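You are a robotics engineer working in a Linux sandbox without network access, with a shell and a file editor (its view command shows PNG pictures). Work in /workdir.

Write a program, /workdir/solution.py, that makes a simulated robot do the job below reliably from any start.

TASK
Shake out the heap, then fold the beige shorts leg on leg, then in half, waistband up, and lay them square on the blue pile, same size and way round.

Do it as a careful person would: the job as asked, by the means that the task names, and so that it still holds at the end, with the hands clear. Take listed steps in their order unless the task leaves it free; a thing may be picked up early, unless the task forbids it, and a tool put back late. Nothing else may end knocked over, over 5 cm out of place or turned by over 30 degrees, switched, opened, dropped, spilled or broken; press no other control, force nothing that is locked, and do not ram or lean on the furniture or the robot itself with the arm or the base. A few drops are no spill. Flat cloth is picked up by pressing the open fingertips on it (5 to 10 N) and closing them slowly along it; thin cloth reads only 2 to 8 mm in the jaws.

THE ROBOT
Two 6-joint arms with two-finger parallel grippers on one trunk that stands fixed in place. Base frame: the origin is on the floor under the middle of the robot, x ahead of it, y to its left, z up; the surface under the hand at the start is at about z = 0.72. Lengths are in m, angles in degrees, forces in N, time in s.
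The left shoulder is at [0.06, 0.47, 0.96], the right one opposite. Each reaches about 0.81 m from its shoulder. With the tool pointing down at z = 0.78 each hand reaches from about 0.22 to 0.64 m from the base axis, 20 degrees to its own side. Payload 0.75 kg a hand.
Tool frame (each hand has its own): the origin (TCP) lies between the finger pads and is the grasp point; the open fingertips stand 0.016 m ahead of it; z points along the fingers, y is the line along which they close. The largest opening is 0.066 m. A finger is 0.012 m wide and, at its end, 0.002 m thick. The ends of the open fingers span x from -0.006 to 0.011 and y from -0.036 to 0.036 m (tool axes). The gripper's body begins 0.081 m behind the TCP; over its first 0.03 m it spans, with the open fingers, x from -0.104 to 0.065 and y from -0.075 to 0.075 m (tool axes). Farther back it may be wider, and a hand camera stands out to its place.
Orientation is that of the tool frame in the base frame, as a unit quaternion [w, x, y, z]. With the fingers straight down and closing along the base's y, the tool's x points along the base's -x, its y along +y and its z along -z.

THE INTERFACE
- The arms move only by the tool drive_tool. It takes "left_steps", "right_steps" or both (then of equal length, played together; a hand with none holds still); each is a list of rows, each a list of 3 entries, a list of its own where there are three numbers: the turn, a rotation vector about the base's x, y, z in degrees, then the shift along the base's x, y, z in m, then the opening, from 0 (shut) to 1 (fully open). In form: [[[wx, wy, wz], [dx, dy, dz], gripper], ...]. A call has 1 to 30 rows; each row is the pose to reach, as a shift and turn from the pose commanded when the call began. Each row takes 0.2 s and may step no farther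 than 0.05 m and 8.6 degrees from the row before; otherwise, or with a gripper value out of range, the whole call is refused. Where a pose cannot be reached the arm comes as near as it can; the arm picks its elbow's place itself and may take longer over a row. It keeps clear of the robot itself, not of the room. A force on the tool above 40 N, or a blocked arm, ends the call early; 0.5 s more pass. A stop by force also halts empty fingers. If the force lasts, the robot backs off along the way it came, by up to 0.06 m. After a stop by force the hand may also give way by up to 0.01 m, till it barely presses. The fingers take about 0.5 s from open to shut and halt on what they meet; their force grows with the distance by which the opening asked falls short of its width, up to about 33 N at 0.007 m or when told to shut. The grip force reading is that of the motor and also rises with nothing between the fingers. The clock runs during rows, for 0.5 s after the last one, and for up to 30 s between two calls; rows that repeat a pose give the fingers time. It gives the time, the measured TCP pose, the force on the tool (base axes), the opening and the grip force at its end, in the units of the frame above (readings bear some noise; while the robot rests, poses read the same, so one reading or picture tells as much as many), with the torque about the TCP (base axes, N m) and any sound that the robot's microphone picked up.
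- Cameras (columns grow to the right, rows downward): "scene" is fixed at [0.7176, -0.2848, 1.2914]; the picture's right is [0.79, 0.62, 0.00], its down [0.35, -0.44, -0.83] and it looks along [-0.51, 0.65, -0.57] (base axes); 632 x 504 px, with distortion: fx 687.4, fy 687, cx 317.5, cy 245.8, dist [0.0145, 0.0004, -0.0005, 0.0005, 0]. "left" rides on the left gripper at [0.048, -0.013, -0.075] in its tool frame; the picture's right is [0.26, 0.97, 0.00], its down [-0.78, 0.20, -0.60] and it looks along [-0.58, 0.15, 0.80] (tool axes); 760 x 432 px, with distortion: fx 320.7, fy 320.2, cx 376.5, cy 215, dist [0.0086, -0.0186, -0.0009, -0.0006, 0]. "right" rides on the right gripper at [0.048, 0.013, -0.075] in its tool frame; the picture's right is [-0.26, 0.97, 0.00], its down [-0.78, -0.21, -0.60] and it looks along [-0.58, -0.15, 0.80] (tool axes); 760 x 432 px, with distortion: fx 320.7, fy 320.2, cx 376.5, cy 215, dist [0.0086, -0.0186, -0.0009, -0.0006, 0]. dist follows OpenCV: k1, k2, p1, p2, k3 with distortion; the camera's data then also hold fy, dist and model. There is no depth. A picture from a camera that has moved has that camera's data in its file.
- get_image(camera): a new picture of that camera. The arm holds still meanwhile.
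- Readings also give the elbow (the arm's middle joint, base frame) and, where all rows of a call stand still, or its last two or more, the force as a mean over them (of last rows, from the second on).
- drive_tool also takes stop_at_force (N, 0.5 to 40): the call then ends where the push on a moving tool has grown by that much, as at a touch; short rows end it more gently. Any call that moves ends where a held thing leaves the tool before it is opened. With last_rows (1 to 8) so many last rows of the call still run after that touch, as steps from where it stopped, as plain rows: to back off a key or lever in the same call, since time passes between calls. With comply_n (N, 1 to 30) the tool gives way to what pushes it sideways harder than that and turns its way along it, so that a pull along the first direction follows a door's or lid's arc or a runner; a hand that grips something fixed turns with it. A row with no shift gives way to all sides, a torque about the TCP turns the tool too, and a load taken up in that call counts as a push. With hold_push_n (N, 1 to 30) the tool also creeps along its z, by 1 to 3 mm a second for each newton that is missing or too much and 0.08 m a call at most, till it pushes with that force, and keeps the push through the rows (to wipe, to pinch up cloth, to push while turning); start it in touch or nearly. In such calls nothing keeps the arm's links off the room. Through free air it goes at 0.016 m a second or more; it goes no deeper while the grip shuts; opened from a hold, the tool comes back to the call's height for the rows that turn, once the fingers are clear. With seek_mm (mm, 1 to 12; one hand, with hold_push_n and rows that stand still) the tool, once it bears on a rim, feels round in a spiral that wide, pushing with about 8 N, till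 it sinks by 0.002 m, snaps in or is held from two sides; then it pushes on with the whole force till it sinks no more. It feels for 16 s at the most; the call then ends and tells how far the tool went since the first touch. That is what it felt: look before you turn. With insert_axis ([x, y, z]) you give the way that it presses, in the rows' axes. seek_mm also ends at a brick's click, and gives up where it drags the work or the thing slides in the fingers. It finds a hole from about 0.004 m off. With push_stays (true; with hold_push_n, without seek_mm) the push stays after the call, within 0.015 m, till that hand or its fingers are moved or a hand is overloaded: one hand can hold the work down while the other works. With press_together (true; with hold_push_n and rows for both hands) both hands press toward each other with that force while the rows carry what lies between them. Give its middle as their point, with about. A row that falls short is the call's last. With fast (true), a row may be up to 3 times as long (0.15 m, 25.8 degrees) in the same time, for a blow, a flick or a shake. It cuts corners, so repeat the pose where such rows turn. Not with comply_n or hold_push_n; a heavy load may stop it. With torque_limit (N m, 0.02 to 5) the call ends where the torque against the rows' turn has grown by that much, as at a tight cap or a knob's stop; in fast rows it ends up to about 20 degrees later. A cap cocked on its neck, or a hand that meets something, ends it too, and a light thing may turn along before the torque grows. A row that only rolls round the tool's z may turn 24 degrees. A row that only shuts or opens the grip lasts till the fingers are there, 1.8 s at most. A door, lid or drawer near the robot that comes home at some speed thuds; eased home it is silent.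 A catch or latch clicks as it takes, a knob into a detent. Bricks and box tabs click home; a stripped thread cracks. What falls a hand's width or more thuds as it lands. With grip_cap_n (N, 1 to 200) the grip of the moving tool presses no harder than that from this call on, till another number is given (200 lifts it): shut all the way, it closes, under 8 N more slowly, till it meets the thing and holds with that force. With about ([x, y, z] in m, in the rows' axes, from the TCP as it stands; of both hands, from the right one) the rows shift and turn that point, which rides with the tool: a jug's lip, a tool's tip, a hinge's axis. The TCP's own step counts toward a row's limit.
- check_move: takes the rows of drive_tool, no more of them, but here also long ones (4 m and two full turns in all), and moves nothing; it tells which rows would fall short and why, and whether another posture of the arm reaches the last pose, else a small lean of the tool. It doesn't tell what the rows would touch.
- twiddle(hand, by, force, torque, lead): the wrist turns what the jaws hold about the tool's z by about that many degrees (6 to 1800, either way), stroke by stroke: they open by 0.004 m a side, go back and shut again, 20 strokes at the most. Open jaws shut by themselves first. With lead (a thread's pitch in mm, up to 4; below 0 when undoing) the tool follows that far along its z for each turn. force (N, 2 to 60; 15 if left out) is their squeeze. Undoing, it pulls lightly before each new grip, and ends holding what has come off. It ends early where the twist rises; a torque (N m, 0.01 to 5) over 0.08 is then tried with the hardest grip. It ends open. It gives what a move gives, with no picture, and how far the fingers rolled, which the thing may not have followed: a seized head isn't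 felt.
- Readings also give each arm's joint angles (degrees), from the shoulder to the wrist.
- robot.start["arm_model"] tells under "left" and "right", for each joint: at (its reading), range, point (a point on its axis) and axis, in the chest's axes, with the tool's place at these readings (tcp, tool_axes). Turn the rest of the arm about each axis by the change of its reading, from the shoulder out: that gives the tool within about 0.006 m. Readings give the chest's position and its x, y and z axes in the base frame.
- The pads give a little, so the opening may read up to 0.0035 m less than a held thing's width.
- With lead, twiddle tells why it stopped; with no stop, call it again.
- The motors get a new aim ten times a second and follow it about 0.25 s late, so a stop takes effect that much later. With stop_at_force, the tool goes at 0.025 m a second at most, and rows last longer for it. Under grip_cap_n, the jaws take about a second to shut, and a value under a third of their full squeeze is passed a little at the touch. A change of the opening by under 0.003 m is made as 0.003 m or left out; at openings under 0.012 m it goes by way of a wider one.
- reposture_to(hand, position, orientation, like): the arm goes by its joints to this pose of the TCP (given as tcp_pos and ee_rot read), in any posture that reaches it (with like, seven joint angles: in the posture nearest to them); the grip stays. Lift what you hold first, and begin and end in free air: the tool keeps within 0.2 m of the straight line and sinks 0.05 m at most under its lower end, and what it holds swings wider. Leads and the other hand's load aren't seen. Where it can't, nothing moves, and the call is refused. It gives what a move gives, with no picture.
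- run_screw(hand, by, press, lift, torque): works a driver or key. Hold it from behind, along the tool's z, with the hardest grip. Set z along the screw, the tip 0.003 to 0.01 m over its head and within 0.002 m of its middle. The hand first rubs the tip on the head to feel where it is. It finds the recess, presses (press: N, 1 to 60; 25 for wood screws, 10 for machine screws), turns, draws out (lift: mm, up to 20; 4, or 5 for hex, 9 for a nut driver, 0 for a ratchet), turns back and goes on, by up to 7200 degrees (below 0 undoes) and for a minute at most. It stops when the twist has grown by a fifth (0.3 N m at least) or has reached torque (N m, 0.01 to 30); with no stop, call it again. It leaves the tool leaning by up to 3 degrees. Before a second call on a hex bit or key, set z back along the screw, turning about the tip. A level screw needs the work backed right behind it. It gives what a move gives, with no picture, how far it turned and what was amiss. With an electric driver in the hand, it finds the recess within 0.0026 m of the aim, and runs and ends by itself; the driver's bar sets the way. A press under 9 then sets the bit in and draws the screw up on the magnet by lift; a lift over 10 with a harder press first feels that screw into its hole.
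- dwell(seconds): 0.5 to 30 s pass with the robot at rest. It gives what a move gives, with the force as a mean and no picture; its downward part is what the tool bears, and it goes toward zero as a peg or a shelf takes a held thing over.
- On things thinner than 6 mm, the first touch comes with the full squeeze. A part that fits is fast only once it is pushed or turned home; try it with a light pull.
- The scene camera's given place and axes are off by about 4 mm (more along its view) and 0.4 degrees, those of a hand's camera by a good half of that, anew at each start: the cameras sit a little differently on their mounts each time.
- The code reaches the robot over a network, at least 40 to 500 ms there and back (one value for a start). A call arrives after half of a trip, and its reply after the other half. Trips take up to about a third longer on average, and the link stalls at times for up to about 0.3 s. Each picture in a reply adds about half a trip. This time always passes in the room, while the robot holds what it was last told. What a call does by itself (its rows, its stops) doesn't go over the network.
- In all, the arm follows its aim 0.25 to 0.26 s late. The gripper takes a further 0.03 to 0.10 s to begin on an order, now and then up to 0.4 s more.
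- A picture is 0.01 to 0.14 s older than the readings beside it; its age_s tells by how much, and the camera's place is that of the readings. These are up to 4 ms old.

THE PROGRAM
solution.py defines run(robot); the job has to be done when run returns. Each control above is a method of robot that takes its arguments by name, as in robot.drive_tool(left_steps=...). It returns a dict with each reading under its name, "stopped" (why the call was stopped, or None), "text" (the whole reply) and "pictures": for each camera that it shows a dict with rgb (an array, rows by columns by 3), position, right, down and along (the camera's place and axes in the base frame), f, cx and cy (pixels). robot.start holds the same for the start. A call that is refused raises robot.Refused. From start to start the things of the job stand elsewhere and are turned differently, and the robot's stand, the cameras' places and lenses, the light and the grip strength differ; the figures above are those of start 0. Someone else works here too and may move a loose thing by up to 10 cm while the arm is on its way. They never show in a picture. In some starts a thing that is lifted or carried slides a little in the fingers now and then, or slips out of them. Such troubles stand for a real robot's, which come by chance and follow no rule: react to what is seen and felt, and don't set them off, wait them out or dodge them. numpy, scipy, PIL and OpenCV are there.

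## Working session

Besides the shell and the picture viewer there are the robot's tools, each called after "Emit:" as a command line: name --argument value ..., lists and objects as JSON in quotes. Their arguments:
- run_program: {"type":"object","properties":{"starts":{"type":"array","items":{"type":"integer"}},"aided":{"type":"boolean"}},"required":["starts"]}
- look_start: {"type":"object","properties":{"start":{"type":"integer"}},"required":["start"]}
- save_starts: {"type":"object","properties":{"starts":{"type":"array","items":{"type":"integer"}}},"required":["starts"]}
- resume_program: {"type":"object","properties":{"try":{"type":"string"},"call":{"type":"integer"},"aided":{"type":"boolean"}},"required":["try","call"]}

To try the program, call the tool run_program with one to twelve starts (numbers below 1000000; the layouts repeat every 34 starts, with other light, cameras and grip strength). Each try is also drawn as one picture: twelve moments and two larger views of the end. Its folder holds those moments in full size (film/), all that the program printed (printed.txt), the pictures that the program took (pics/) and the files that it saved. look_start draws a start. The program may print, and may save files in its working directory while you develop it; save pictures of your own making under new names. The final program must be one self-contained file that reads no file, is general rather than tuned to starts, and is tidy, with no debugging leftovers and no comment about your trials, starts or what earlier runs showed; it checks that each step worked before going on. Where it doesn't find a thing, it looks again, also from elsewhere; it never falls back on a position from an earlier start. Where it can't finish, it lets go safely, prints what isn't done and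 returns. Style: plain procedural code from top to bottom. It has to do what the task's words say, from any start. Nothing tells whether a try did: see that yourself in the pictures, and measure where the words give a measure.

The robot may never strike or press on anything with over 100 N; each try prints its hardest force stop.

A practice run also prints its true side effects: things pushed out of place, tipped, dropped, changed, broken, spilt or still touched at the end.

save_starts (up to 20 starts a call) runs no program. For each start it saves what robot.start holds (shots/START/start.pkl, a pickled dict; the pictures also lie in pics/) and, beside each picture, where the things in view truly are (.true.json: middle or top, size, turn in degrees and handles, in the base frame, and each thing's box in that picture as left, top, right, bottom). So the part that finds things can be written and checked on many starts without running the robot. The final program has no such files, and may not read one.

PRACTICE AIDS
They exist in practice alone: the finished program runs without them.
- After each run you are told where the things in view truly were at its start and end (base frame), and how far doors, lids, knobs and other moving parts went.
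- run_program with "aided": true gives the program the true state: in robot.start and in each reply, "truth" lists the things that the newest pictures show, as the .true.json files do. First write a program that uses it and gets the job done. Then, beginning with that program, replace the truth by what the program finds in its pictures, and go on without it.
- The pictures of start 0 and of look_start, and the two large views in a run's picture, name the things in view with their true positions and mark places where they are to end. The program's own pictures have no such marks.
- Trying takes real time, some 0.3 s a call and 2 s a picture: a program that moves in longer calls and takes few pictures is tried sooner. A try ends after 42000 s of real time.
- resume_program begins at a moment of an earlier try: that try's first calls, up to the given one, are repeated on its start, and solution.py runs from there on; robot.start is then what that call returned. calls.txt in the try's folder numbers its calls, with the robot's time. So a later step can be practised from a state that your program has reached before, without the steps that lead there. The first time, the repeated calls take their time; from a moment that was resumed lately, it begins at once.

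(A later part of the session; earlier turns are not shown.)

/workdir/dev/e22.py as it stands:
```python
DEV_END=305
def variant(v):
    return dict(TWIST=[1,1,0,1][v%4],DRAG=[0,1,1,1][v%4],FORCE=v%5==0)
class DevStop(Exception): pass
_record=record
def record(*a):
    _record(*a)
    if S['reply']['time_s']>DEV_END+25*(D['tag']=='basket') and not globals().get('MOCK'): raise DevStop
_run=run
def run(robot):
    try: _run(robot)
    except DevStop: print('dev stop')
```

```bash
cd /workdir/dev; wc -l a_arm.py b_see.py c_find.py d_job.py devlib.py e22.py; cat a_arm.py
```

```text
  246 a_arm.py
  275 b_see.py
  180 c_find.py
  801 d_job.py
   39 devlib.py
   12 e22.py
 1553 total
import re

import cv2
import numpy as np
from scipy.optimize import least_squares
from scipy.spatial.transform import Rotation as Rot

HANDS = ('left', 'right')
SIDE = {'left': 1, 'right': -1}
OTHER = {'left': 'right', 'right': 'left'}
SHOULDER = {h: np.array([0.06, 0.47 * SIDE[h], 0.96]) for h in HANDS}
UPPER_ARM, FOREARM, HAND, ELBOW_OFFSET = 0.3059, 0.30, 0.20, 11.3
TIP_DEPTH, GRIP_DEPTH, HALF_OPENING = 0.016, 0.012, 0.033
GRIPPER = [(x, side * y, z) for side in (1, -1) for x, y, z in
           ((0, 0.01, 0.015), (0, 0.04, -0.03), (0, 0.08, -0.07), (-0.105, 0.04, -0.07), (0.075, 0.04, -0.07))]
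DOWN = Rot.from_quat([0, 1, 0, 0])
TABLE = 0.72
BOARD_THICKNESS, PILE_HEIGHT, BASKET_HEIGHT = 0.008, 0.04, 0.09
UP = np.array([0.0, 0.0, 1.0])
CELL, MAP_ORIGIN, MAP_SHAPE = 0.002, np.array([0.08, -0.7]), (880, 480)
GREEN, TAN, BLUE, GREY_BLUE, HIDDEN = 1, 2, 3, 4, 5
OPEN_FINGERS = (((0, 135), (280, 113), (280, 150), (135, 432), (0, 432)),
                ((473, 195), (488, 167), (700, 275), (760, 290), (760, 432), (524, 432)))
SHUT_FINGERS = (((700, 432), (696, 305), (540, 246), (481, 212), (380, 146), (253, 190), (177, 172), (115, 250), (105, 432)),)
SURVEY_POSES = ((0.35, 0.4, 1.12, 15, -80), (0.32, 0.22, 1.15, 5, 0), (0.35, 0.42, 1.12, 15, 80),
                (0.42, 0.48, 1.15, 30, 165), (0.42, 0.15, 1.13, 38, 165))
SWING, STAND, NEAREST, FARTHEST = 40, 0.155, 0.255, 0.695
PUSH, NUDGE, SQUEEZE, WALL_GRIP = 9, 3, 14, 20
BITE, SWEEP, MARGIN, HEM = 0.04, 0.025, 0.019, 0.035
ONE_CORNER, WHOLE_BAND, BOTH_HEMS, BOTH_LEGS = 0.0042, 0.0036, 0.0056, 0.0046
INSET, SKID, SLACK, WIDEST_GAP = 0.018, 0.005, 0.02, 0.036
WAIST_SPAN, LIFT = 0.365, 0.045
RISE, LEG, SLANT, ROLL = 0.278, 0.2, 0.017, 0.008
HEAVIEST, DRIFT, SPRING_BACK = np.array([-0.028, 0]), -7, np.array([0.01, 0.005, 0])
DOUBLED = np.array([(-0.275, 0.004), (-0.1, -0.003), (0.08, 0), (0.197, 0.012), (0.215, 0.275), (0.08, 0.277), (0, 0.268),
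                    (-0.12, 0.242), (-0.26, 0.196)])
HANDIEST = np.array([0.575, 0.105, 103])
PULLS = ((0.19, 0.132), (0.17, 0.165), (0.16, 0.2), (0.16, 0.24))
WRISTS = ((-80, -30), (-20, -50), (-50, -40))

S = {}


# ---------------------------------------------------------------- geometry

def wrap(angle):
    return (angle + 180) % 360 - 180


def heading(v):
    return np.degrees(np.arctan2(v[1], v[0]))


def towards(angle):
    return np.array([np.cos(np.radians(angle)), np.sin(np.radians(angle))])


def unit(v):
    return np.asarray(v, float) / (np.linalg.norm(v, axis=-1, keepdims=True) + 1e-12)


def at(xy, z):
    return np.array([xy[0], xy[1], z], float)


def within(place, points):
    """Points given along and to the left of a place (x, y, heading), in the base frame."""
    return place[:2] + np.asarray(points) @ np.array([towards(place[2]), towards(place[2] + 90)])


def seen_from(place, points):
    """Points of the base frame, along and to the left of a place."""
    return (np.asarray(points) - place[:2]) @ np.array([towards(place[2]), towards(place[2] + 90)]).T


def turn_z(angle):
    return Rot.from_euler('z', angle, degrees=True)


def orient(yaw, lean=0, lean_to=0):
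    """Tool pointing down, its -x along yaw, then tipped so that it points towards lean_to."""
    return Rot.from_rotvec(np.radians(lean) * at(towards(lean_to - 90), 0)) * turn_z(yaw) * DOWN


def azimuth(h, p):
    return heading(np.asarray(p)[:2] - SHOULDER[h][:2])


def distance(h, p):
    return np.linalg.norm(np.asarray(p)[:2] - SHOULDER[h][:2])


def radial(h, p, lean=0, twist=0):
    """Tool leaning outward in the plane of the arm."""
    return orient(azimuth(h, p) + twist, lean, azimuth(h, p))


def forward(h, q):
    """Tool position and rotation matrix from pan, lift, elbow, roll, pitch and twist."""
    upper, fore, wrist = Rot.from_euler('ZYZ', [[q[0], q[1] + ELBOW_OFFSET, 0], [q[0], q[1] + q[2], 0], q[3:]],
                                        degrees=True).as_matrix()
    tool = fore @ wrist
    return SHOULDER[h] + upper[:, 2] * UPPER_ARM + fore[:, 2] * FOREARM + tool[:, 2] * HAND, tool


def inverse(h, p, tool):
    """The joint angles of a pose, and the wrist's place as seen from the shoulder."""
    wrist = np.asarray(p) - HAND * tool.apply(UP) - SHOULDER[h]
    d = np.clip(np.linalg.norm(wrist), 0.1, 0.6)
    bend = 180 - np.degrees(np.arccos((UPPER_ARM ** 2 + FOREARM ** 2 - d * d) / (2 * UPPER_ARM * FOREARM)))
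    lift = np.degrees(np.arctan2(np.hypot(*wrist[:2]), wrist[2])
                      - np.arccos((UPPER_ARM ** 2 + d * d - FOREARM ** 2) / (2 * UPPER_ARM * d)))
    fore = Rot.from_euler('ZY', [heading(wrist), lift + bend], degrees=True)
    roll, pitch, twist = (fore.inv() * tool).as_euler('ZYZ', degrees=True)
    if abs(roll) > 100:
        roll, pitch, twist = wrap(roll + 180), -pitch, wrap(twist + 180)
    return np.array([heading(wrist), lift - ELBOW_OFFSET, bend + ELBOW_OFFSET, roll, pitch, twist]), wrist


def reachable(h, p, tool, spare=0.0):
    """Whether the arm takes this pose with some room left in every joint."""
    q, wrist = inverse(h, p, tool)
    _, lift, _, roll, pitch, twist = q - S['fit'][h][6:]
    out = np.hypot(*wrist[:2]) + spare
    return (0.13 < np.hypot(out, wrist[2]) < 0.592 and out > 0.08 and lift < 68
            and abs(roll) < 85 and 12 < pitch < 120 and abs(twist) < 168)


def reach_pose(h, tip, yaw, least_lean=0, swing=0):
    """Pose with the fingertips at tip and the least lean; tip gives way, upward or inward, if no lean reaches it."""
    tip = np.array(tip, float)
    twist = np.clip(yaw - azimuth(h, tip), -160, 160)
    if tip[0] < NEAREST and tip[2] < 0.85 and least_lean == 0:
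        tool = orient(azimuth(h, tip) + twist, min(45, (NEAREST - tip[0]) / 0.0013), 180)
        return tip - GRIP_DEPTH * tool.apply(UP), tool
    for _ in range(70):
        most_lean = max(least_lean, int(np.interp(tip[2], (0.755, 0.85), (48, 90))))
        for lean in [*range(least_lean, most_lean + 1, 3), *range(least_lean - 3, -1, -3)]:
            tool = orient(azimuth(h, tip) + twist, lean, azimuth(h, tip) + swing)
            p = tip - GRIP_DEPTH * tool.apply(UP)
            if reachable(h, p, tool, 0.012):
                return p, tool
        outward = towards(azimuth(h, tip)) * np.sign(distance(h, tip) - 0.4)
        tip += 0.008 * (UP if tip[2] < 0.8 and distance(h, tip) > 0.4 else at(-outward, 0))
    return p, tool


def with_errors(h, p, tool, sign):
    """A pose as read turned into the true one (sign 1), or the other way round (sign -1)."""
    q = inverse(h, p, tool)[0]
    before, after = forward(h, q), forward(h, q + sign * S['fit'][h][6:])
    return [p + after[0] - before[0], Rot.from_matrix(after[1] @ before[1].T) * tool]


# ---------------------------------------------------------------- moving

def reading(h):
    w, x, y, z = S['reply'][h + '_ee_rot']
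    return [np.array(S['reply'][h + '_tcp_pos']), Rot.from_quat([x, y, z, w])]


def measured(h):
    return with_errors(h, *reading(h), 1)


def fingertip(h):
    p, tool = measured(h)
    return p + GRIP_DEPTH * tool.apply(UP)


def between(h, a, b, s, by_joints):
    """Pose part way from a to b, either by the joints or straight with the tool turning along with the arm."""
    grip = a[2] + (b[2] - a[2]) * s
    if by_joints:
        ends = [inverse(h, *e[:2])[0] for e in (a, b)]
        p, axes = forward(h, ends[0] + (ends[1] - ends[0]) * s)
        return [p, Rot.from_matrix(axes), grip]
    ends = [(turn_z(-azimuth(h, e[0])) * e[1] * DOWN.inv()).as_euler('YXZ') for e in (a, b)]
    p = a[0] + (b[0] - a[0]) * s
    return [p, turn_z(azimuth(h, p)) * Rot.from_euler('YXZ', ends[0] + (ends[1] - ends[0]) * s) * DOWN, grip]


def row_sizes(paths):
    return np.array([(np.linalg.norm(a[0] - b[0]), np.degrees((a[1] * b[1].inv()).magnitude()))
                     for rows in paths for a, b in zip(rows, rows[1:])])


def way(p=None, tool=None, grip=None, step=0.048, rows=1, by_joints=False):
    """A waypoint; what is left out stays as it is. step is the longest row, rows their least number."""
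    return {'pose': [None if p is None else np.array(p, float), tool, grip], 'step': step, 'rows': rows,
            'by_joints': by_joints}


def plan(ways):
    """The poses to send for these waypoints, row by row, and the row at which each waypoint is reached."""
    path, arrivals = {h: [S['sent'][h][:2] + S[h][2:]] for h in ways}, []
    for points in zip(*ways.values()):
        goal, least = {}, 1
        for h, w in zip(ways, points):
            w['pose'] = pose = [old if new is None else new for old, new in zip(S[h], w['pose'])]
            least = max(least, w['rows'], int(np.ceil(np.linalg.norm(pose[0] - S[h][0]) / w['step'] - 1e-6)))
            S[h], goal[h] = list(pose), with_errors(h, *pose[:2], -1) + pose[2:]
        for count in range(least, least + 60):
            shares = np.arange(count + 1) / count
            if not arrivals and any(w['by_joints'] for w in points):
                shares = np.r_[0, np.linspace(0.35 / count, 1, count + 1)]
            part = {h: [between(h, path[h][-1], goal[h], s, w['by_joints'] or count > least + 20) for s in shares]
                    for h, w in zip(ways, points)}
            if (row_sizes(part.values()) < [0.14, 24]).all():
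                break
        for h in ways:
            path[h] += part[h][1:]
        arrivals.append(len(path[h]) - 1)
    return path, arrivals


def move(ways, hold=0, tries=3, **options):
    """Drives each hand through its waypoints, all in step; after a stop it goes on more slowly. False if it fell short."""
    path, arrivals = plan(ways)
    path = {h: rows + rows[-1:] * hold for h, rows in path.items()}
    fast = {'fast': True} if (row_sizes(path.values()) > [0.0498, 8.5]).any() else {}
    for first in range(0, arrivals[-1] + hold, 30):
        steps = {h + '_steps': [[np.degrees((r[1] * rows[first][1].inv()).as_rotvec()).round(4).tolist(),
                                 (r[0] - rows[first][0]).round(6).tolist(), float(np.clip(r[2], 0, 1))]
                                for r in rows[first + 1:first + 31]] for h, rows in path.items()}
        try:
            reply = S['reply'] = S['robot'].drive_tool(**steps, **fast, **options)
        except S['robot'].Refused:
            import traceback; note('REFUSED', traceback.format_exc()[-200:])  # DEV
            for h, rows in path.items():
                S[h], S['sent'][h] = measured(h) + rows[first][2:], rows[first]
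            return False
        short = ' '.join(str(reply[key]) for key in reply if 'reach' in key)
        if reply['stopped'] or short:
            note('STOPPED', reply['stopped'], short, arrivals)  # DEV
            row = first + int((re.findall(r'row (\d+)', reply['stopped'] or short) + [1])[0])
            for h in ways:
                S[h], S['sent'][h] = measured(h) + path[h][row][2:], reading(h)
            done = int(np.searchsorted(arrivals[:-1], row)) + bool(short)
            if tries == 1 or done == len(arrivals):
                return False
            rest = {h: [dict(w, step=min(w['step'], 0.04)) for w in points[done:]] for h, points in ways.items()}
            return move(rest, hold, tries - 1, **options)
    S['sent'].update({h: rows[-1] for h, rows in path.items()})
    return True
```

```bash
cd /workdir/dev; cat b_see.py
```

```text
# ---------------------------------------------------------------- cameras

def finger_mask(h, shape):
    """Pixels of a hand's picture that its own fingers hide."""
    mask = np.zeros(shape, np.uint8)
    if h in HANDS:
        fingers = OPEN_FINGERS if S['reply'][h + '_width'] > HALF_OPENING else SHUT_FINGERS
        mask = cv2.dilate(cv2.fillPoly(mask, [np.array(finger) for finger in fingers], 1), disc(16))
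    return (mask[:, ::-1] if h == 'right' else mask) > 0


def disc(radius):
    return cv2.getStructuringElement(cv2.MORPH_ELLIPSE, (2 * int(radius) + 1,) * 2)


def colour_kinds(rgb):
    """The colour class of each pixel, with red and blue balanced on the table's green."""
    r, g, b = cv2.split(cv2.GaussianBlur(rgb, (0, 0), 1.0) + 3)
    burnt = (r > 250) & (g > 245)
    green = (r < 0.95 * g) & (b < g) & (r + b < 1.82 * g) & (g > 60)
    darkest = 45
    if green.sum() > 2000:
        gain = np.clip(np.sqrt(1.08 / np.median(b[green] / r[green])), 0.92, 1.05)
        r, b, darkest = r / gain, b * gain, max(darkest, 0.42 * np.median(g[green]))
    kind = np.zeros(r.shape, np.uint8)
    kind[(b > 1.06 * r) & (b > 1.02 * g) & (b > 35)] = GREY_BLUE
    kind[(b > 1.3 * r) & (b > 1.2 * g) & (b > 35)] = BLUE
    kind[(r < 0.95 * g) & (b < 0.99 * g) & (r + b < 1.86 * g) & (g > 28)] = GREEN
    kind[(r > 0.96 * g) & (b < 0.93 * r) & (r > darkest) | burnt] = TAN
    return kind


def make_view(h, picture):
    """A picture with its colour classes and the joint readings that go with it."""
    view = dict(picture, hand=h, place=np.array(picture['position'], float),
                axes=np.array([picture['right'], picture['down'], picture['along']], float),
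                lens=np.array([[picture['f'], 0, picture['cx']], [0, picture['fy'], picture['cy']], [0, 0, 1]]),
                dist=np.array(picture['dist'], float))
    view['given'] = view['place'], view['axes']
    if h in HANDS:
        sign = -SIDE[h]
        view['joints'] = np.array(S['reply'][h + '_joint angles'])[[0, 1, 3, 4, 5, 6]] * [sign, 1, 1, sign, 1, sign]
    view['kind'] = colour_kinds(np.asarray(picture['rgb'], np.float32))
    view['kind'][finger_mask(h, view['kind'].shape)] = HIDDEN
    view['rim'] = green_rim(view)
    return view


def camera_rays(view, pixels):
    flat = cv2.undistortPoints(np.array(pixels, float).reshape(-1, 1, 2), view['lens'], view['dist']).reshape(-1, 2)
    return unit(np.c_[flat, np.ones(len(flat))])


def project(view, points):
    local = (np.asarray(points) - view['place']) @ view['axes'].T
    depth = np.maximum(local[..., 2], 1e-4)
    x, y = np.clip(local[..., 0] / depth, -9, 9), np.clip(local[..., 1] / depth, -9, 9)
    k1, k2, p1, p2, k3 = view['dist']
    r = np.minimum(x * x + y * y, 2.5)
    gain = 1 + k1 * r + k2 * r ** 2 + k3 * r ** 3
    return np.stack([view['cx'] + view['f'] * (x * gain + 2 * p1 * x * y + p2 * (r + 2 * x * x)),
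                     view['cy'] + view['fy'] * (y * gain + p1 * (r + 2 * y * y) + 2 * p2 * x * y)], -1)


def green_rim(view):
    """Rays to the borders of the table's green, and the normal of the plane each border runs in."""
    green = cv2.morphologyEx(np.uint8(view['kind'] == GREEN), cv2.MORPH_OPEN, disc(1))
    clear = cv2.erode(np.uint8(~np.isin(view['kind'], (HIDDEN, BLUE))), disc(5), borderValue=0)
    here, ahead = [np.zeros((1, 2))], [np.ones((1, 2))]
    for line in cv2.findContours(green, cv2.RETR_LIST, cv2.CHAIN_APPROX_NONE)[0]:
        line = line[:, 0]
        if len(line) > 100:
            after, before = np.roll(line, -8, 0), np.roll(line, 8, 0)
            straight = np.linalg.norm((after + before) / 2 - line, axis=1) < 1.3
            keep = straight & (clear[line[:, 1], line[:, 0]] > 0) & (np.arange(len(line)) % 5 == 0)
            along = unit(after - before)
            border = line + 0.5 * along[:, ::-1] * [-1, 1]
            here.append(border[keep])
            ahead.append((border + along)[keep])
    rays = camera_rays(view, np.vstack(here))
    return rays, unit(np.cross(rays, camera_rays(view, np.vstack(ahead))))


def box_corners(box):
    """Corners of (x, y, length, width, yaw), anticlockwise."""
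    half = np.array([[1, 1], [-1, 1], [-1, -1], [1, -1]]) * box[2:4] / 2
    return box[:2] + half[:, :1] * towards(box[4]) + half[:, 1:] * towards(box[4] + 90)


def place_of(box):
    return box[[0, 1, 4]]


def landmarks(place, table, board):
    """The edges of table and board that border on green as seen from place: their two ends."""
    edges = []
    for box, top in ((table, TABLE), (board, TABLE + BOARD_THICKNESS)):
        if box is not None:
            corners = box_corners(box)
            for a, b in zip(corners, np.roll(corners, -1, 0)):
                z = TABLE if (place[:2] - a) @ towards(heading(b - a) - 90) > 0 else top
                edges.append([at(a, z), at(b, z)][::1 if box is table else -1])
    return np.array(edges)


def match_edges(view, place, axes, edges, tolerance):
    """For each border ray, the edge it lies on, or -1."""
    rays, normals = view['rim'][0] @ axes, view['rim'][1] @ axes
    a, b = edges[:, 0] - place, edges[:, 1] - place
    planes = unit(np.cross(a, b))
    miss = np.abs(rays @ planes.T)
    miss[(rays @ np.cross(planes, a).T < 0) | (rays @ np.cross(b, planes).T < 0) | (normals @ planes.T < 0.975)] = 9
    return np.where(miss.min(1) < tolerance, miss.argmin(1), -1)


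def edge_misses(view, place, axes, edges, match):
    planes = unit(np.cross(edges[:, 0] - place, edges[:, 1] - place))
    return (view['rim'][0][match >= 0] @ axes * planes[match[match >= 0]]).sum(1)


def true_camera(view, errors):
    """Place and axes of a camera, and how far its tool is off, given joint and mount errors."""
    place, axes = view['given']
    shift, turn = np.zeros(3), np.eye(3)
    if 'joints' in view:
        read, true = forward(view['hand'], view['joints']), forward(view['hand'], view['joints'] + errors[6:])
        shift, turn = true[0] - read[0], true[1] @ read[1].T
        place = true[0] + turn @ (place - read[0])
    axes = cv2.Rodrigues(np.radians(errors[3:6]))[0] @ axes @ turn.T
    return place + errors[:3] @ axes, axes, shift


def calibrate(views, tolerances):
    """Fits the table, the board and each camera's errors so that all views agree on their edges."""
    mount = [0.0025] * 3 + [0.25] * 3
    spread = {'table': [0.05, 0.2, 0.05, 0.2, 1], 'board': [0.02] * 4 + [5], 'scene': [0.004] * 3 + [0.4] * 3,
              'left': mount + [1, 1, 1, 3, 3, 3], 'right': mount + [1, 1, 1, 3, 3, 3]}
    fit = S['fit']
    names = list(fit)
    cuts = np.cumsum([len(fit[name]) for name in names])[:-1]
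    scale = np.concatenate([spread[name] for name in names])
    prior = np.concatenate([fit[name] * (name in ('table', 'board')) for name in names])

    def sights(x):
        guess = dict(zip(names, np.split(x, cuts)))
        for view in views:
            place, axes, shift = true_camera(view, guess[view['hand']])
            yield (view, place, axes, landmarks(place, guess['table'], guess.get('board'))), shift

    def misfit(x, matches, weights, tolerance):
        parts = [(x - prior) / scale]
        for (sight, shift), match, weight in zip(sights(x), matches, weights):
            parts += [weight * np.arcsinh(edge_misses(*sight, match) * 8 / tolerance), shift / 0.012]
        return np.concatenate(parts)

    x = np.concatenate([fit[name] for name in names])
    for tolerance in tolerances:
        matches = [match_edges(*sight, tolerance) for sight, _ in sights(x)]
        weights = [np.sqrt(4 / (12 + np.bincount(m + 1)))[m[m >= 0] + 1] for m in matches]
        x = least_squares(misfit, x, x_scale=scale, max_nfev=4, args=(matches, weights, tolerance)).x
    fit.update(zip(names, np.split(x, cuts)))
    for view in views:
        view['place'], view['axes'], _ = true_camera(view, fit[view['hand']])


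def settle(view):
    """Applies the calibration to a new view and trims its turn to the edges that it shows."""
    place, axes, _ = true_camera(view, S['fit'][view['hand']])
    edges = landmarks(place, S['fit']['table'], None)
    match = match_edges(view, place, axes, edges, 0.015)
    weight = np.sqrt(4 / (30 + np.bincount(match + 1)))[match[match >= 0] + 1]

    def misfit(turn):
        misses = edge_misses(view, place, cv2.Rodrigues(turn)[0] @ axes, edges, match)
        return np.r_[weight * np.arcsinh(misses / 0.003), turn / 0.003]

    view['place'], view['axes'] = place, cv2.Rodrigues(least_squares(misfit, np.zeros(3), x_scale=0.003).x)[0] @ axes
    return view


# ---------------------------------------------------------------- maps of the table top

def to_cell(xy):
    return (np.asarray(xy)[..., :2] - MAP_ORIGIN) / CELL


def to_table(cell):
    return np.asarray(cell) * CELL + MAP_ORIGIN


def cells_of(mask):
    return to_table(np.argwhere(mask)[:, ::-1])


def polygon_mask(corners):
    return cv2.fillPoly(np.zeros(MAP_SHAPE, np.uint8), [np.int32(np.round(to_cell(corners)))], 1) > 0


def box_mask(box, margin=0.0):
    return polygon_mask(box_corners(box + np.array([0, 0, 2, 2, 0]) * margin))


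def morph(mask, operation, radius):
    return cv2.morphologyEx(np.uint8(mask), operation, disc(round(radius / CELL))) > 0


def depth_in(mask):
    """How far inside the mask each cell lies; below zero outside."""
    inside, outside = (cv2.distanceTransform(np.uint8(part), cv2.DIST_L2, 5) for part in (mask, ~mask))
    return (inside - outside) * CELL


def sample(mask, points):
    cell = np.clip(np.round(to_cell(points)).astype(int), 0, np.array(MAP_SHAPE[::-1]) - 1)
    return mask[cell[..., 1], cell[..., 0]]


def top_view(view, z, layer='kind'):
    """The picture as it falls on the level z, cell by cell."""
    rows, columns = np.mgrid[1.5:MAP_SHAPE[0]:4, 1.5:MAP_SHAPE[1]:4]
    pixels = project(view, np.dstack([to_table(np.dstack([columns, rows])), np.full(rows.shape, z)]))
    pixels = cv2.resize(np.float32(pixels), MAP_SHAPE[::-1])
    return cv2.remap(view[layer], pixels, None, cv2.INTER_NEAREST, borderValue=HIDDEN)


def blobs(mask):
    """The filled connected parts of a mask, largest first."""
    lines = cv2.findContours(np.uint8(mask), cv2.RETR_EXTERNAL, cv2.CHAIN_APPROX_NONE)[0]
    lines = sorted((line for line in lines if cv2.contourArea(line) * CELL ** 2 > 0.004), key=cv2.contourArea)
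    return [cv2.drawContours(np.zeros(MAP_SHAPE, np.uint8), [line], 0, 1, -1) > 0 for line in lines[::-1]]


def outline(mask):
    lines = cv2.findContours(np.uint8(mask), cv2.RETR_EXTERNAL, cv2.CHAIN_APPROX_NONE)[0]
    return to_table(max(lines, key=len)[::-1, 0])


def fit_box(mask):
    """The smallest box around a mask, its length running away from the robot."""
    centre, size, yaw = cv2.minAreaRect(np.float32(outline(mask)))
    quarters = round(yaw / 90)
    return np.array([*centre, *np.roll(size, quarters) + CELL, yaw - 90 * quarters])


def guess_table(views):
    """A first box around the green that the views show."""
    kinds = np.array([top_view(view, TABLE) for view in views])
    found = blobs((kinds == GREEN).sum(0) > 0.4 * (kinds != HIDDEN).sum(0))
    if not found:
        return None
    green = cells_of(found[0])
    near, far = np.percentile(green[:, 0], [10, 90]) @ np.array([[9, -1], [-1, 9]]) / 8
    rays = [(view['place'], view['rim'][0] @ view['axes']) for view in views]
    ys = np.concatenate([place[1] + (TABLE - place[2]) * (ray[:, 1] / ray[:, 2])[ray[:, 2] < -0.4] for place, ray in rays])
    right, left = np.percentile(ys, [2.5, 99])
    return np.array([(near + far) / 2, (left + right) / 2, far - near, left - right, 0])


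def find_pile(views):
    """Where the top of the blue pile is, or None."""
    kinds = np.array([top_view(view, TABLE + PILE_HEIGHT - 0.005) for view in views])
    blue = np.isin(kinds, (BLUE, GREY_BLUE)).sum(0) > 2 * np.isin(kinds, (GREEN, TAN)).sum(0)
    deep = (kinds == BLUE).sum(0) / np.maximum((kinds != HIDDEN).sum(0), 1)
    found = [blob for blob in blobs(morph(blue & box_mask(S['fit']['table']), cv2.MORPH_OPEN, 0.008))
             if deep[blob].sum() * CELL ** 2 > 0.015]
    return max(found, key=lambda blob: deep[blob].mean(), default=None)


def guess_board(views, pile):
    """A first box around the board under the pile."""
    kinds = np.array([top_view(view, TABLE + BOARD_THICKNESS) for view in views])
    wood = (kinds == TAN).sum(0) > np.maximum(2 * (kinds == GREEN).sum(0), 0.2 * (kinds != HIDDEN).sum(0))
    board = morph(wood & box_mask(pile, 0.035) | box_mask(pile, 0.004), cv2.MORPH_CLOSE, 0.01)
    return fit_box(morph(board, cv2.MORPH_OPEN, 0.06))
```

```bash
cd /workdir/dev; cat c_find.py
```

```text
def find_cloth(views):
    """Where the beige cloth covers the table, and where bare table was seen."""
    kinds = np.array([top_view(view, TABLE + 0.006) for view in views])
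    bare = morph((kinds == GREEN).any(0), cv2.MORPH_OPEN, 0.004)
    tan = (kinds == TAN).any(0) & ~bare & box_mask(S['fit']['table'], -0.006) & ~box_mask(S['fit']['board'], 0.008)
    found = blobs(morph(morph(tan, cv2.MORPH_CLOSE, 0.002), cv2.MORPH_OPEN, 0.002))
    warmth = np.zeros(MAP_SHAPE)
    for view, kind in zip(views, kinds):
        rgb = top_view(view, TABLE + 0.006, 'rgb') + 3.0
        warmth += (kind == TAN) * (1 - rgb[..., 2] / rgb[..., 0])
    warmth /= np.maximum((kinds == TAN).sum(0), 1)
    found = [blob for blob in found if cells_of(blob)[:, 1].min() < S['fit']['board'][1]]
    return max(found, key=lambda blob: (warmth[blob] ** 2).sum()) if found else None, bare


def find_corners(cloth, bare):
    """The corners of the cloth's outline that stand against bare table."""
    line = outline(cloth)
    length = np.r_[0, np.cumsum(np.linalg.norm(np.diff(line[::2], axis=0), axis=1))]
    line = np.stack([np.interp(np.arange(0, length[-1], CELL), length, axis) for axis in line[::2].T], 1)
    back, ahead = unit(np.roll(line, 7, 0) - line), unit(np.roll(line, -7, 0) - line)
    opening = (heading(back.T) - heading(ahead.T)) % 360
    near_bare = morph(bare, cv2.MORPH_DILATE, 0.008)
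    corners = []
    for i in np.flatnonzero(opening < 140):
        if np.roll(opening, 8 - i)[:17].argmin() != 8:
            continue
        arms = [line[(i + way_round * np.arange(3, 17)) % len(line)] for way_round in (1, -1)]
        edges = [unit(arm[7:].mean(0) - arm[:7].mean(0)) for arm in arms]
        angle = (heading(edges[1]) - heading(edges[0])) % 360
        if not 40 < angle < 135 or sample(near_bare, np.vstack(arms)).mean() < 0.8:
            continue
        reach = np.linalg.solve(np.array([edges[0], -edges[1]]).T, arms[1].mean(0) - arms[0].mean(0))
        point = arms[0].mean(0) + reach[0] * edges[0]
        runs = []
        for way_round, edge in zip((1, -1), edges):
            rest = line[(i + way_round * np.arange(4, 120)) % len(line)] - point
            astray = np.abs(rest @ towards(heading(edge) + 90)) > 0.002 + 0.1 * np.abs(rest @ edge)
            runs.append(CELL * (4 + np.r_[astray, True].argmax()))
        ring = point + 0.045 * towards(np.arange(0, 360, 5)).T
        corners.append({'point': point, 'edges': edges, 'angle': angle, 'runs': runs,
                        'blunt': np.linalg.norm(line - point, axis=1).min(), 'crowd': sample(cloth, ring).mean()})
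    return corners


def roundness(corner):
    """Small for the sharp square corner of a waistband, large for a fold."""
    return corner['blunt'] / 0.002 + abs(corner['angle'] - 90) / 12 + abs(corner['crowd'] - 0.26) / 0.04


def edge_point(cloth, point, outward, lane=0.012):
    """Where the cloth ends on the way outward through point."""
    along, across = np.meshgrid(np.arange(-0.07, 0.07, CELL), np.linspace(-lane, lane, 7))
    inside = sample(cloth, point + along[..., None] * outward + across[..., None] * towards(heading(outward) + 90))
    return point + outward * (along[inside].max() if inside.any() else 0.0)


def edge_line(cloth, a, b):
    """A place on the edge that runs about from a to b with the cloth on its left, headed along it."""
    outward = towards(heading(b - a) - 90)
    edge = np.array([edge_point(cloth, a + (b - a) * s, outward, CELL) for s in np.linspace(0.08, 0.92, 20)])
    fit = cv2.fitLine(np.float32(edge), cv2.DIST_L1, 0, 1e-4, 1e-4).ravel()
    return np.r_[fit[2:], heading(fit[:2] * np.sign(fit[:2] @ (b - a)))]


def waist_ends(cloth, left, right):
    """The two ends of the waistband's edge, which lies towards the robot from about left to about right."""
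    edge, ends = edge_line(cloth, left, right), []
    outward = towards(edge[2] - 90)
    for guess, sideways in ((left, -towards(edge[2])), (right, towards(edge[2]))):
        end = within(edge, (seen_from(edge, guess)[0], 0.024))
        end = edge_point(cloth, end, sideways, 0.006) + 0.024 * outward
        ends.append(edge_point(cloth, end - 0.022 * sideways, outward) + 0.022 * sideways)
    return ends


def inseams(view, hem, down):
    """The left and the right leg's inner edge next to the hems: the borders of the darkest line along the legs."""
    offsets = np.arange(0.1, -0.1, -CELL)
    line = hem + offsets[:, None] * towards(heading(down) + 90)
    strip = sample(top_view(view, TABLE + 0.006, 'rgb')[..., 0], line - np.arange(0.006, 0.055, CELL)[:, None, None] * down)
    dark = sum(cv2.morphologyEx(strip, cv2.MORPH_BLACKHAT, np.ones((1, width))).mean(0) for width in (7, 7, 35))
    dark *= 1 - (offsets / 0.1) ** 2
    runs = np.flatnonzero(np.diff(np.r_[False, dark >= dark.max() / 2.5, False])).reshape(-1, 2)
    return line[max(runs, key=lambda run: (dark[run[0]:run[1]] ** 2).sum()) - [0, 1]]


def fold_corner(cloth, planned):
    """Where the second fold is to meet the first one, headed down the legs of the doubled shorts."""
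    place = planned
    for _ in range(2):
        fold = edge_line(cloth, *within(place, [(-0.2, 0), (0.06, 0)]))
        waist, hem = (edge_line(cloth, *within(place, end)) for end in ([(-RISE, 0.18), (-RISE, 0.04)], [(LEG, 0.07), (LEG, 0.25)]))
        along = seen_from(fold, [waist[:2], hem[:2], planned[:2]])[:, 0] + [S['pile'][2], -LEG - 0.004, -0.004] - ROLL
        place = np.r_[within(fold, (np.clip(along[0], np.median(along) - 0.008, np.median(along) + 0.008), 0)), fold[2]]
    note('along', along - along[2])  # DEV
    return place


def misfit(cloth, shape, ignored=False):
    """How far the cloth sticks out of an outline or falls short of it, away from the board and the ignored cells."""
    inside, counted = polygon_mask(shape), ~(box_mask(S['fit']['board'], 0.03) | ignored)
    return max(-depth_in(a)[b & counted].min(initial=0) for a, b in ((inside, cloth), (cloth, inside)))


def doubled_misfit(cloth, place):
    """The same for the outline of shorts that lie leg on leg."""
    middle = within(place, DOUBLED.mean(0))
    shape = DOUBLED - DOUBLED.mean(0)
    return misfit(cloth, within(best_fit(np.float32(cloth) * 2 - 1, shape, np.r_[middle, place[2]], middle, 0.3, 15), shape))


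def cloth_shift(view, cloth, point):
    """How far the cloth's outline near point lies from its place in the map; None if it is gone."""
    kind, centre, span = top_view(view, TABLE + 0.008), tuple(np.round(to_cell(point))), 12
    tan = (kind == TAN) & ~box_mask(S['fit']['board'], 0.012)
    seen = cv2.getRectSubPix(np.float32(tan) - np.isin(kind, (GREEN, BLUE, GREY_BLUE)), (49, 49), centre)
    if np.abs(seen).sum() < 200:
        return np.zeros(2)
    known = cv2.getRectSubPix(np.float32(cloth) * 2 - 1, (49 + 2 * span,) * 2, centre)
    agreement = cv2.matchTemplate(known, seen, cv2.TM_CCORR).ravel() / np.abs(seen).sum()
    shifts = (span - np.mgrid[:2 * span + 1, :2 * span + 1][::-1].reshape(2, -1).T) * CELL
    best = np.argmax(agreement - 2.5 * np.linalg.norm(shifts, axis=1))
    note('track', np.round(shifts[best] * 1000), float(agreement[best]))  # DEV
    return shifts[best] if agreement[best] > 0.55 else None


def cast(view, line, height, level):
    """The cells of a level that the view shows in line with an outline this high above the table."""
    eye = view['place']
    return polygon_mask(eye[:2] + (line - eye[:2]) * (eye[2] - level) / (eye[2] - TABLE - height))


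def cloth_evidence(views, level):
    """Cell by cell, 1 where the views show cloth at this level, -1 where they show none, 0 where they can't tell."""
    seen = np.zeros(MAP_SHAPE, np.float32)
    for view in views:
        kind, top = top_view(view, level), cast(view, within(place_of(S['pile']), S['shape']), PILE_HEIGHT, level)
        wood = morph(cast(view, box_corners(S['fit']['board']), BOARD_THICKNESS, level) & ~top, cv2.MORPH_DILATE, 0.006)
        seen += np.float32((kind == TAN) & ~wood) - np.isin(kind, (GREEN, BLUE))
    return np.clip(seen, -1, 1)


def basket_evidence(views):
    """The same for the grey basket, at the level of its rim."""
    seen, level = np.zeros(MAP_SHAPE, np.float32), TABLE + BASKET_HEIGHT
    for view in views:
        kind, table = top_view(view, level), cast(view, box_corners(S['fit']['table']), 0, level)
        seen += np.isin(kind, (BLUE, GREY_BLUE)) | (kind == 0) & morph(table, cv2.MORPH_ERODE, 0.01)
        seen -= 4 * (kind == GREEN) + (kind == TAN)
    return np.clip(seen, -1, 1) * (box_mask(S['fit']['table'], 0.03) & ~box_mask(S['fit']['board'], 0.08))


def find_basket(views):
    """A box around the basket's rim, or None."""
    grey = morph(morph(basket_evidence(views) > 0, cv2.MORPH_CLOSE, 0.006), cv2.MORPH_OPEN, 0.04)
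    found = [blob for blob in blobs(grey) if cells_of(blob)[:, 1].max() < S['fit']['board'][1]]
    return fit_box(found[0]) if found else None


def best_fit(seen, shape, guess, pivot, stiffness, span=35):
    """The place near guess where an outline covers most evidence; it turns freely about pivot, and shifts against stiffness."""
    half, fits = 125, []
    patch = cv2.getRectSubPix(cv2.GaussianBlur(seen, (0, 0), 4), (2 * (half + span) + 1,) * 2, tuple(to_cell(guess)))
    shifts = (np.mgrid[:2 * span + 1, :2 * span + 1][::-1].reshape(2, -1).T - span) * CELL
    for turn in range(-25, 26):
        line = np.int32(np.round(within(np.array([half, half, guess[2] + turn]), shape / CELL)))
        stencil = cv2.fillPoly(np.zeros((2 * half + 1,) * 2, np.float32), [line], 1)
        swing = within(np.r_[pivot, turn], guess[:2] - pivot) - guess[:2]
        score = cv2.matchTemplate(patch, stencil, cv2.TM_CCORR).ravel() - stiffness * ((shifts - swing) ** 2).sum(1) / CELL ** 2
        fits.append((score.max() - 0.3 * turn ** 2, guess + np.r_[shifts[score.argmax()], turn]))
    return max(fits, key=lambda fit: fit[0])[1]


def find_shape(views, guess, pivot, stiffness):
    """The place near guess of cloth with the pile's outline."""
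    on_pile = sample(box_mask(S['pile']), within(guess, 0.7 * S['shape'])).mean()
    return best_fit(cloth_evidence(views, TABLE + 0.012 + PILE_HEIGHT * on_pile), S['shape'], guess, pivot, stiffness)
```

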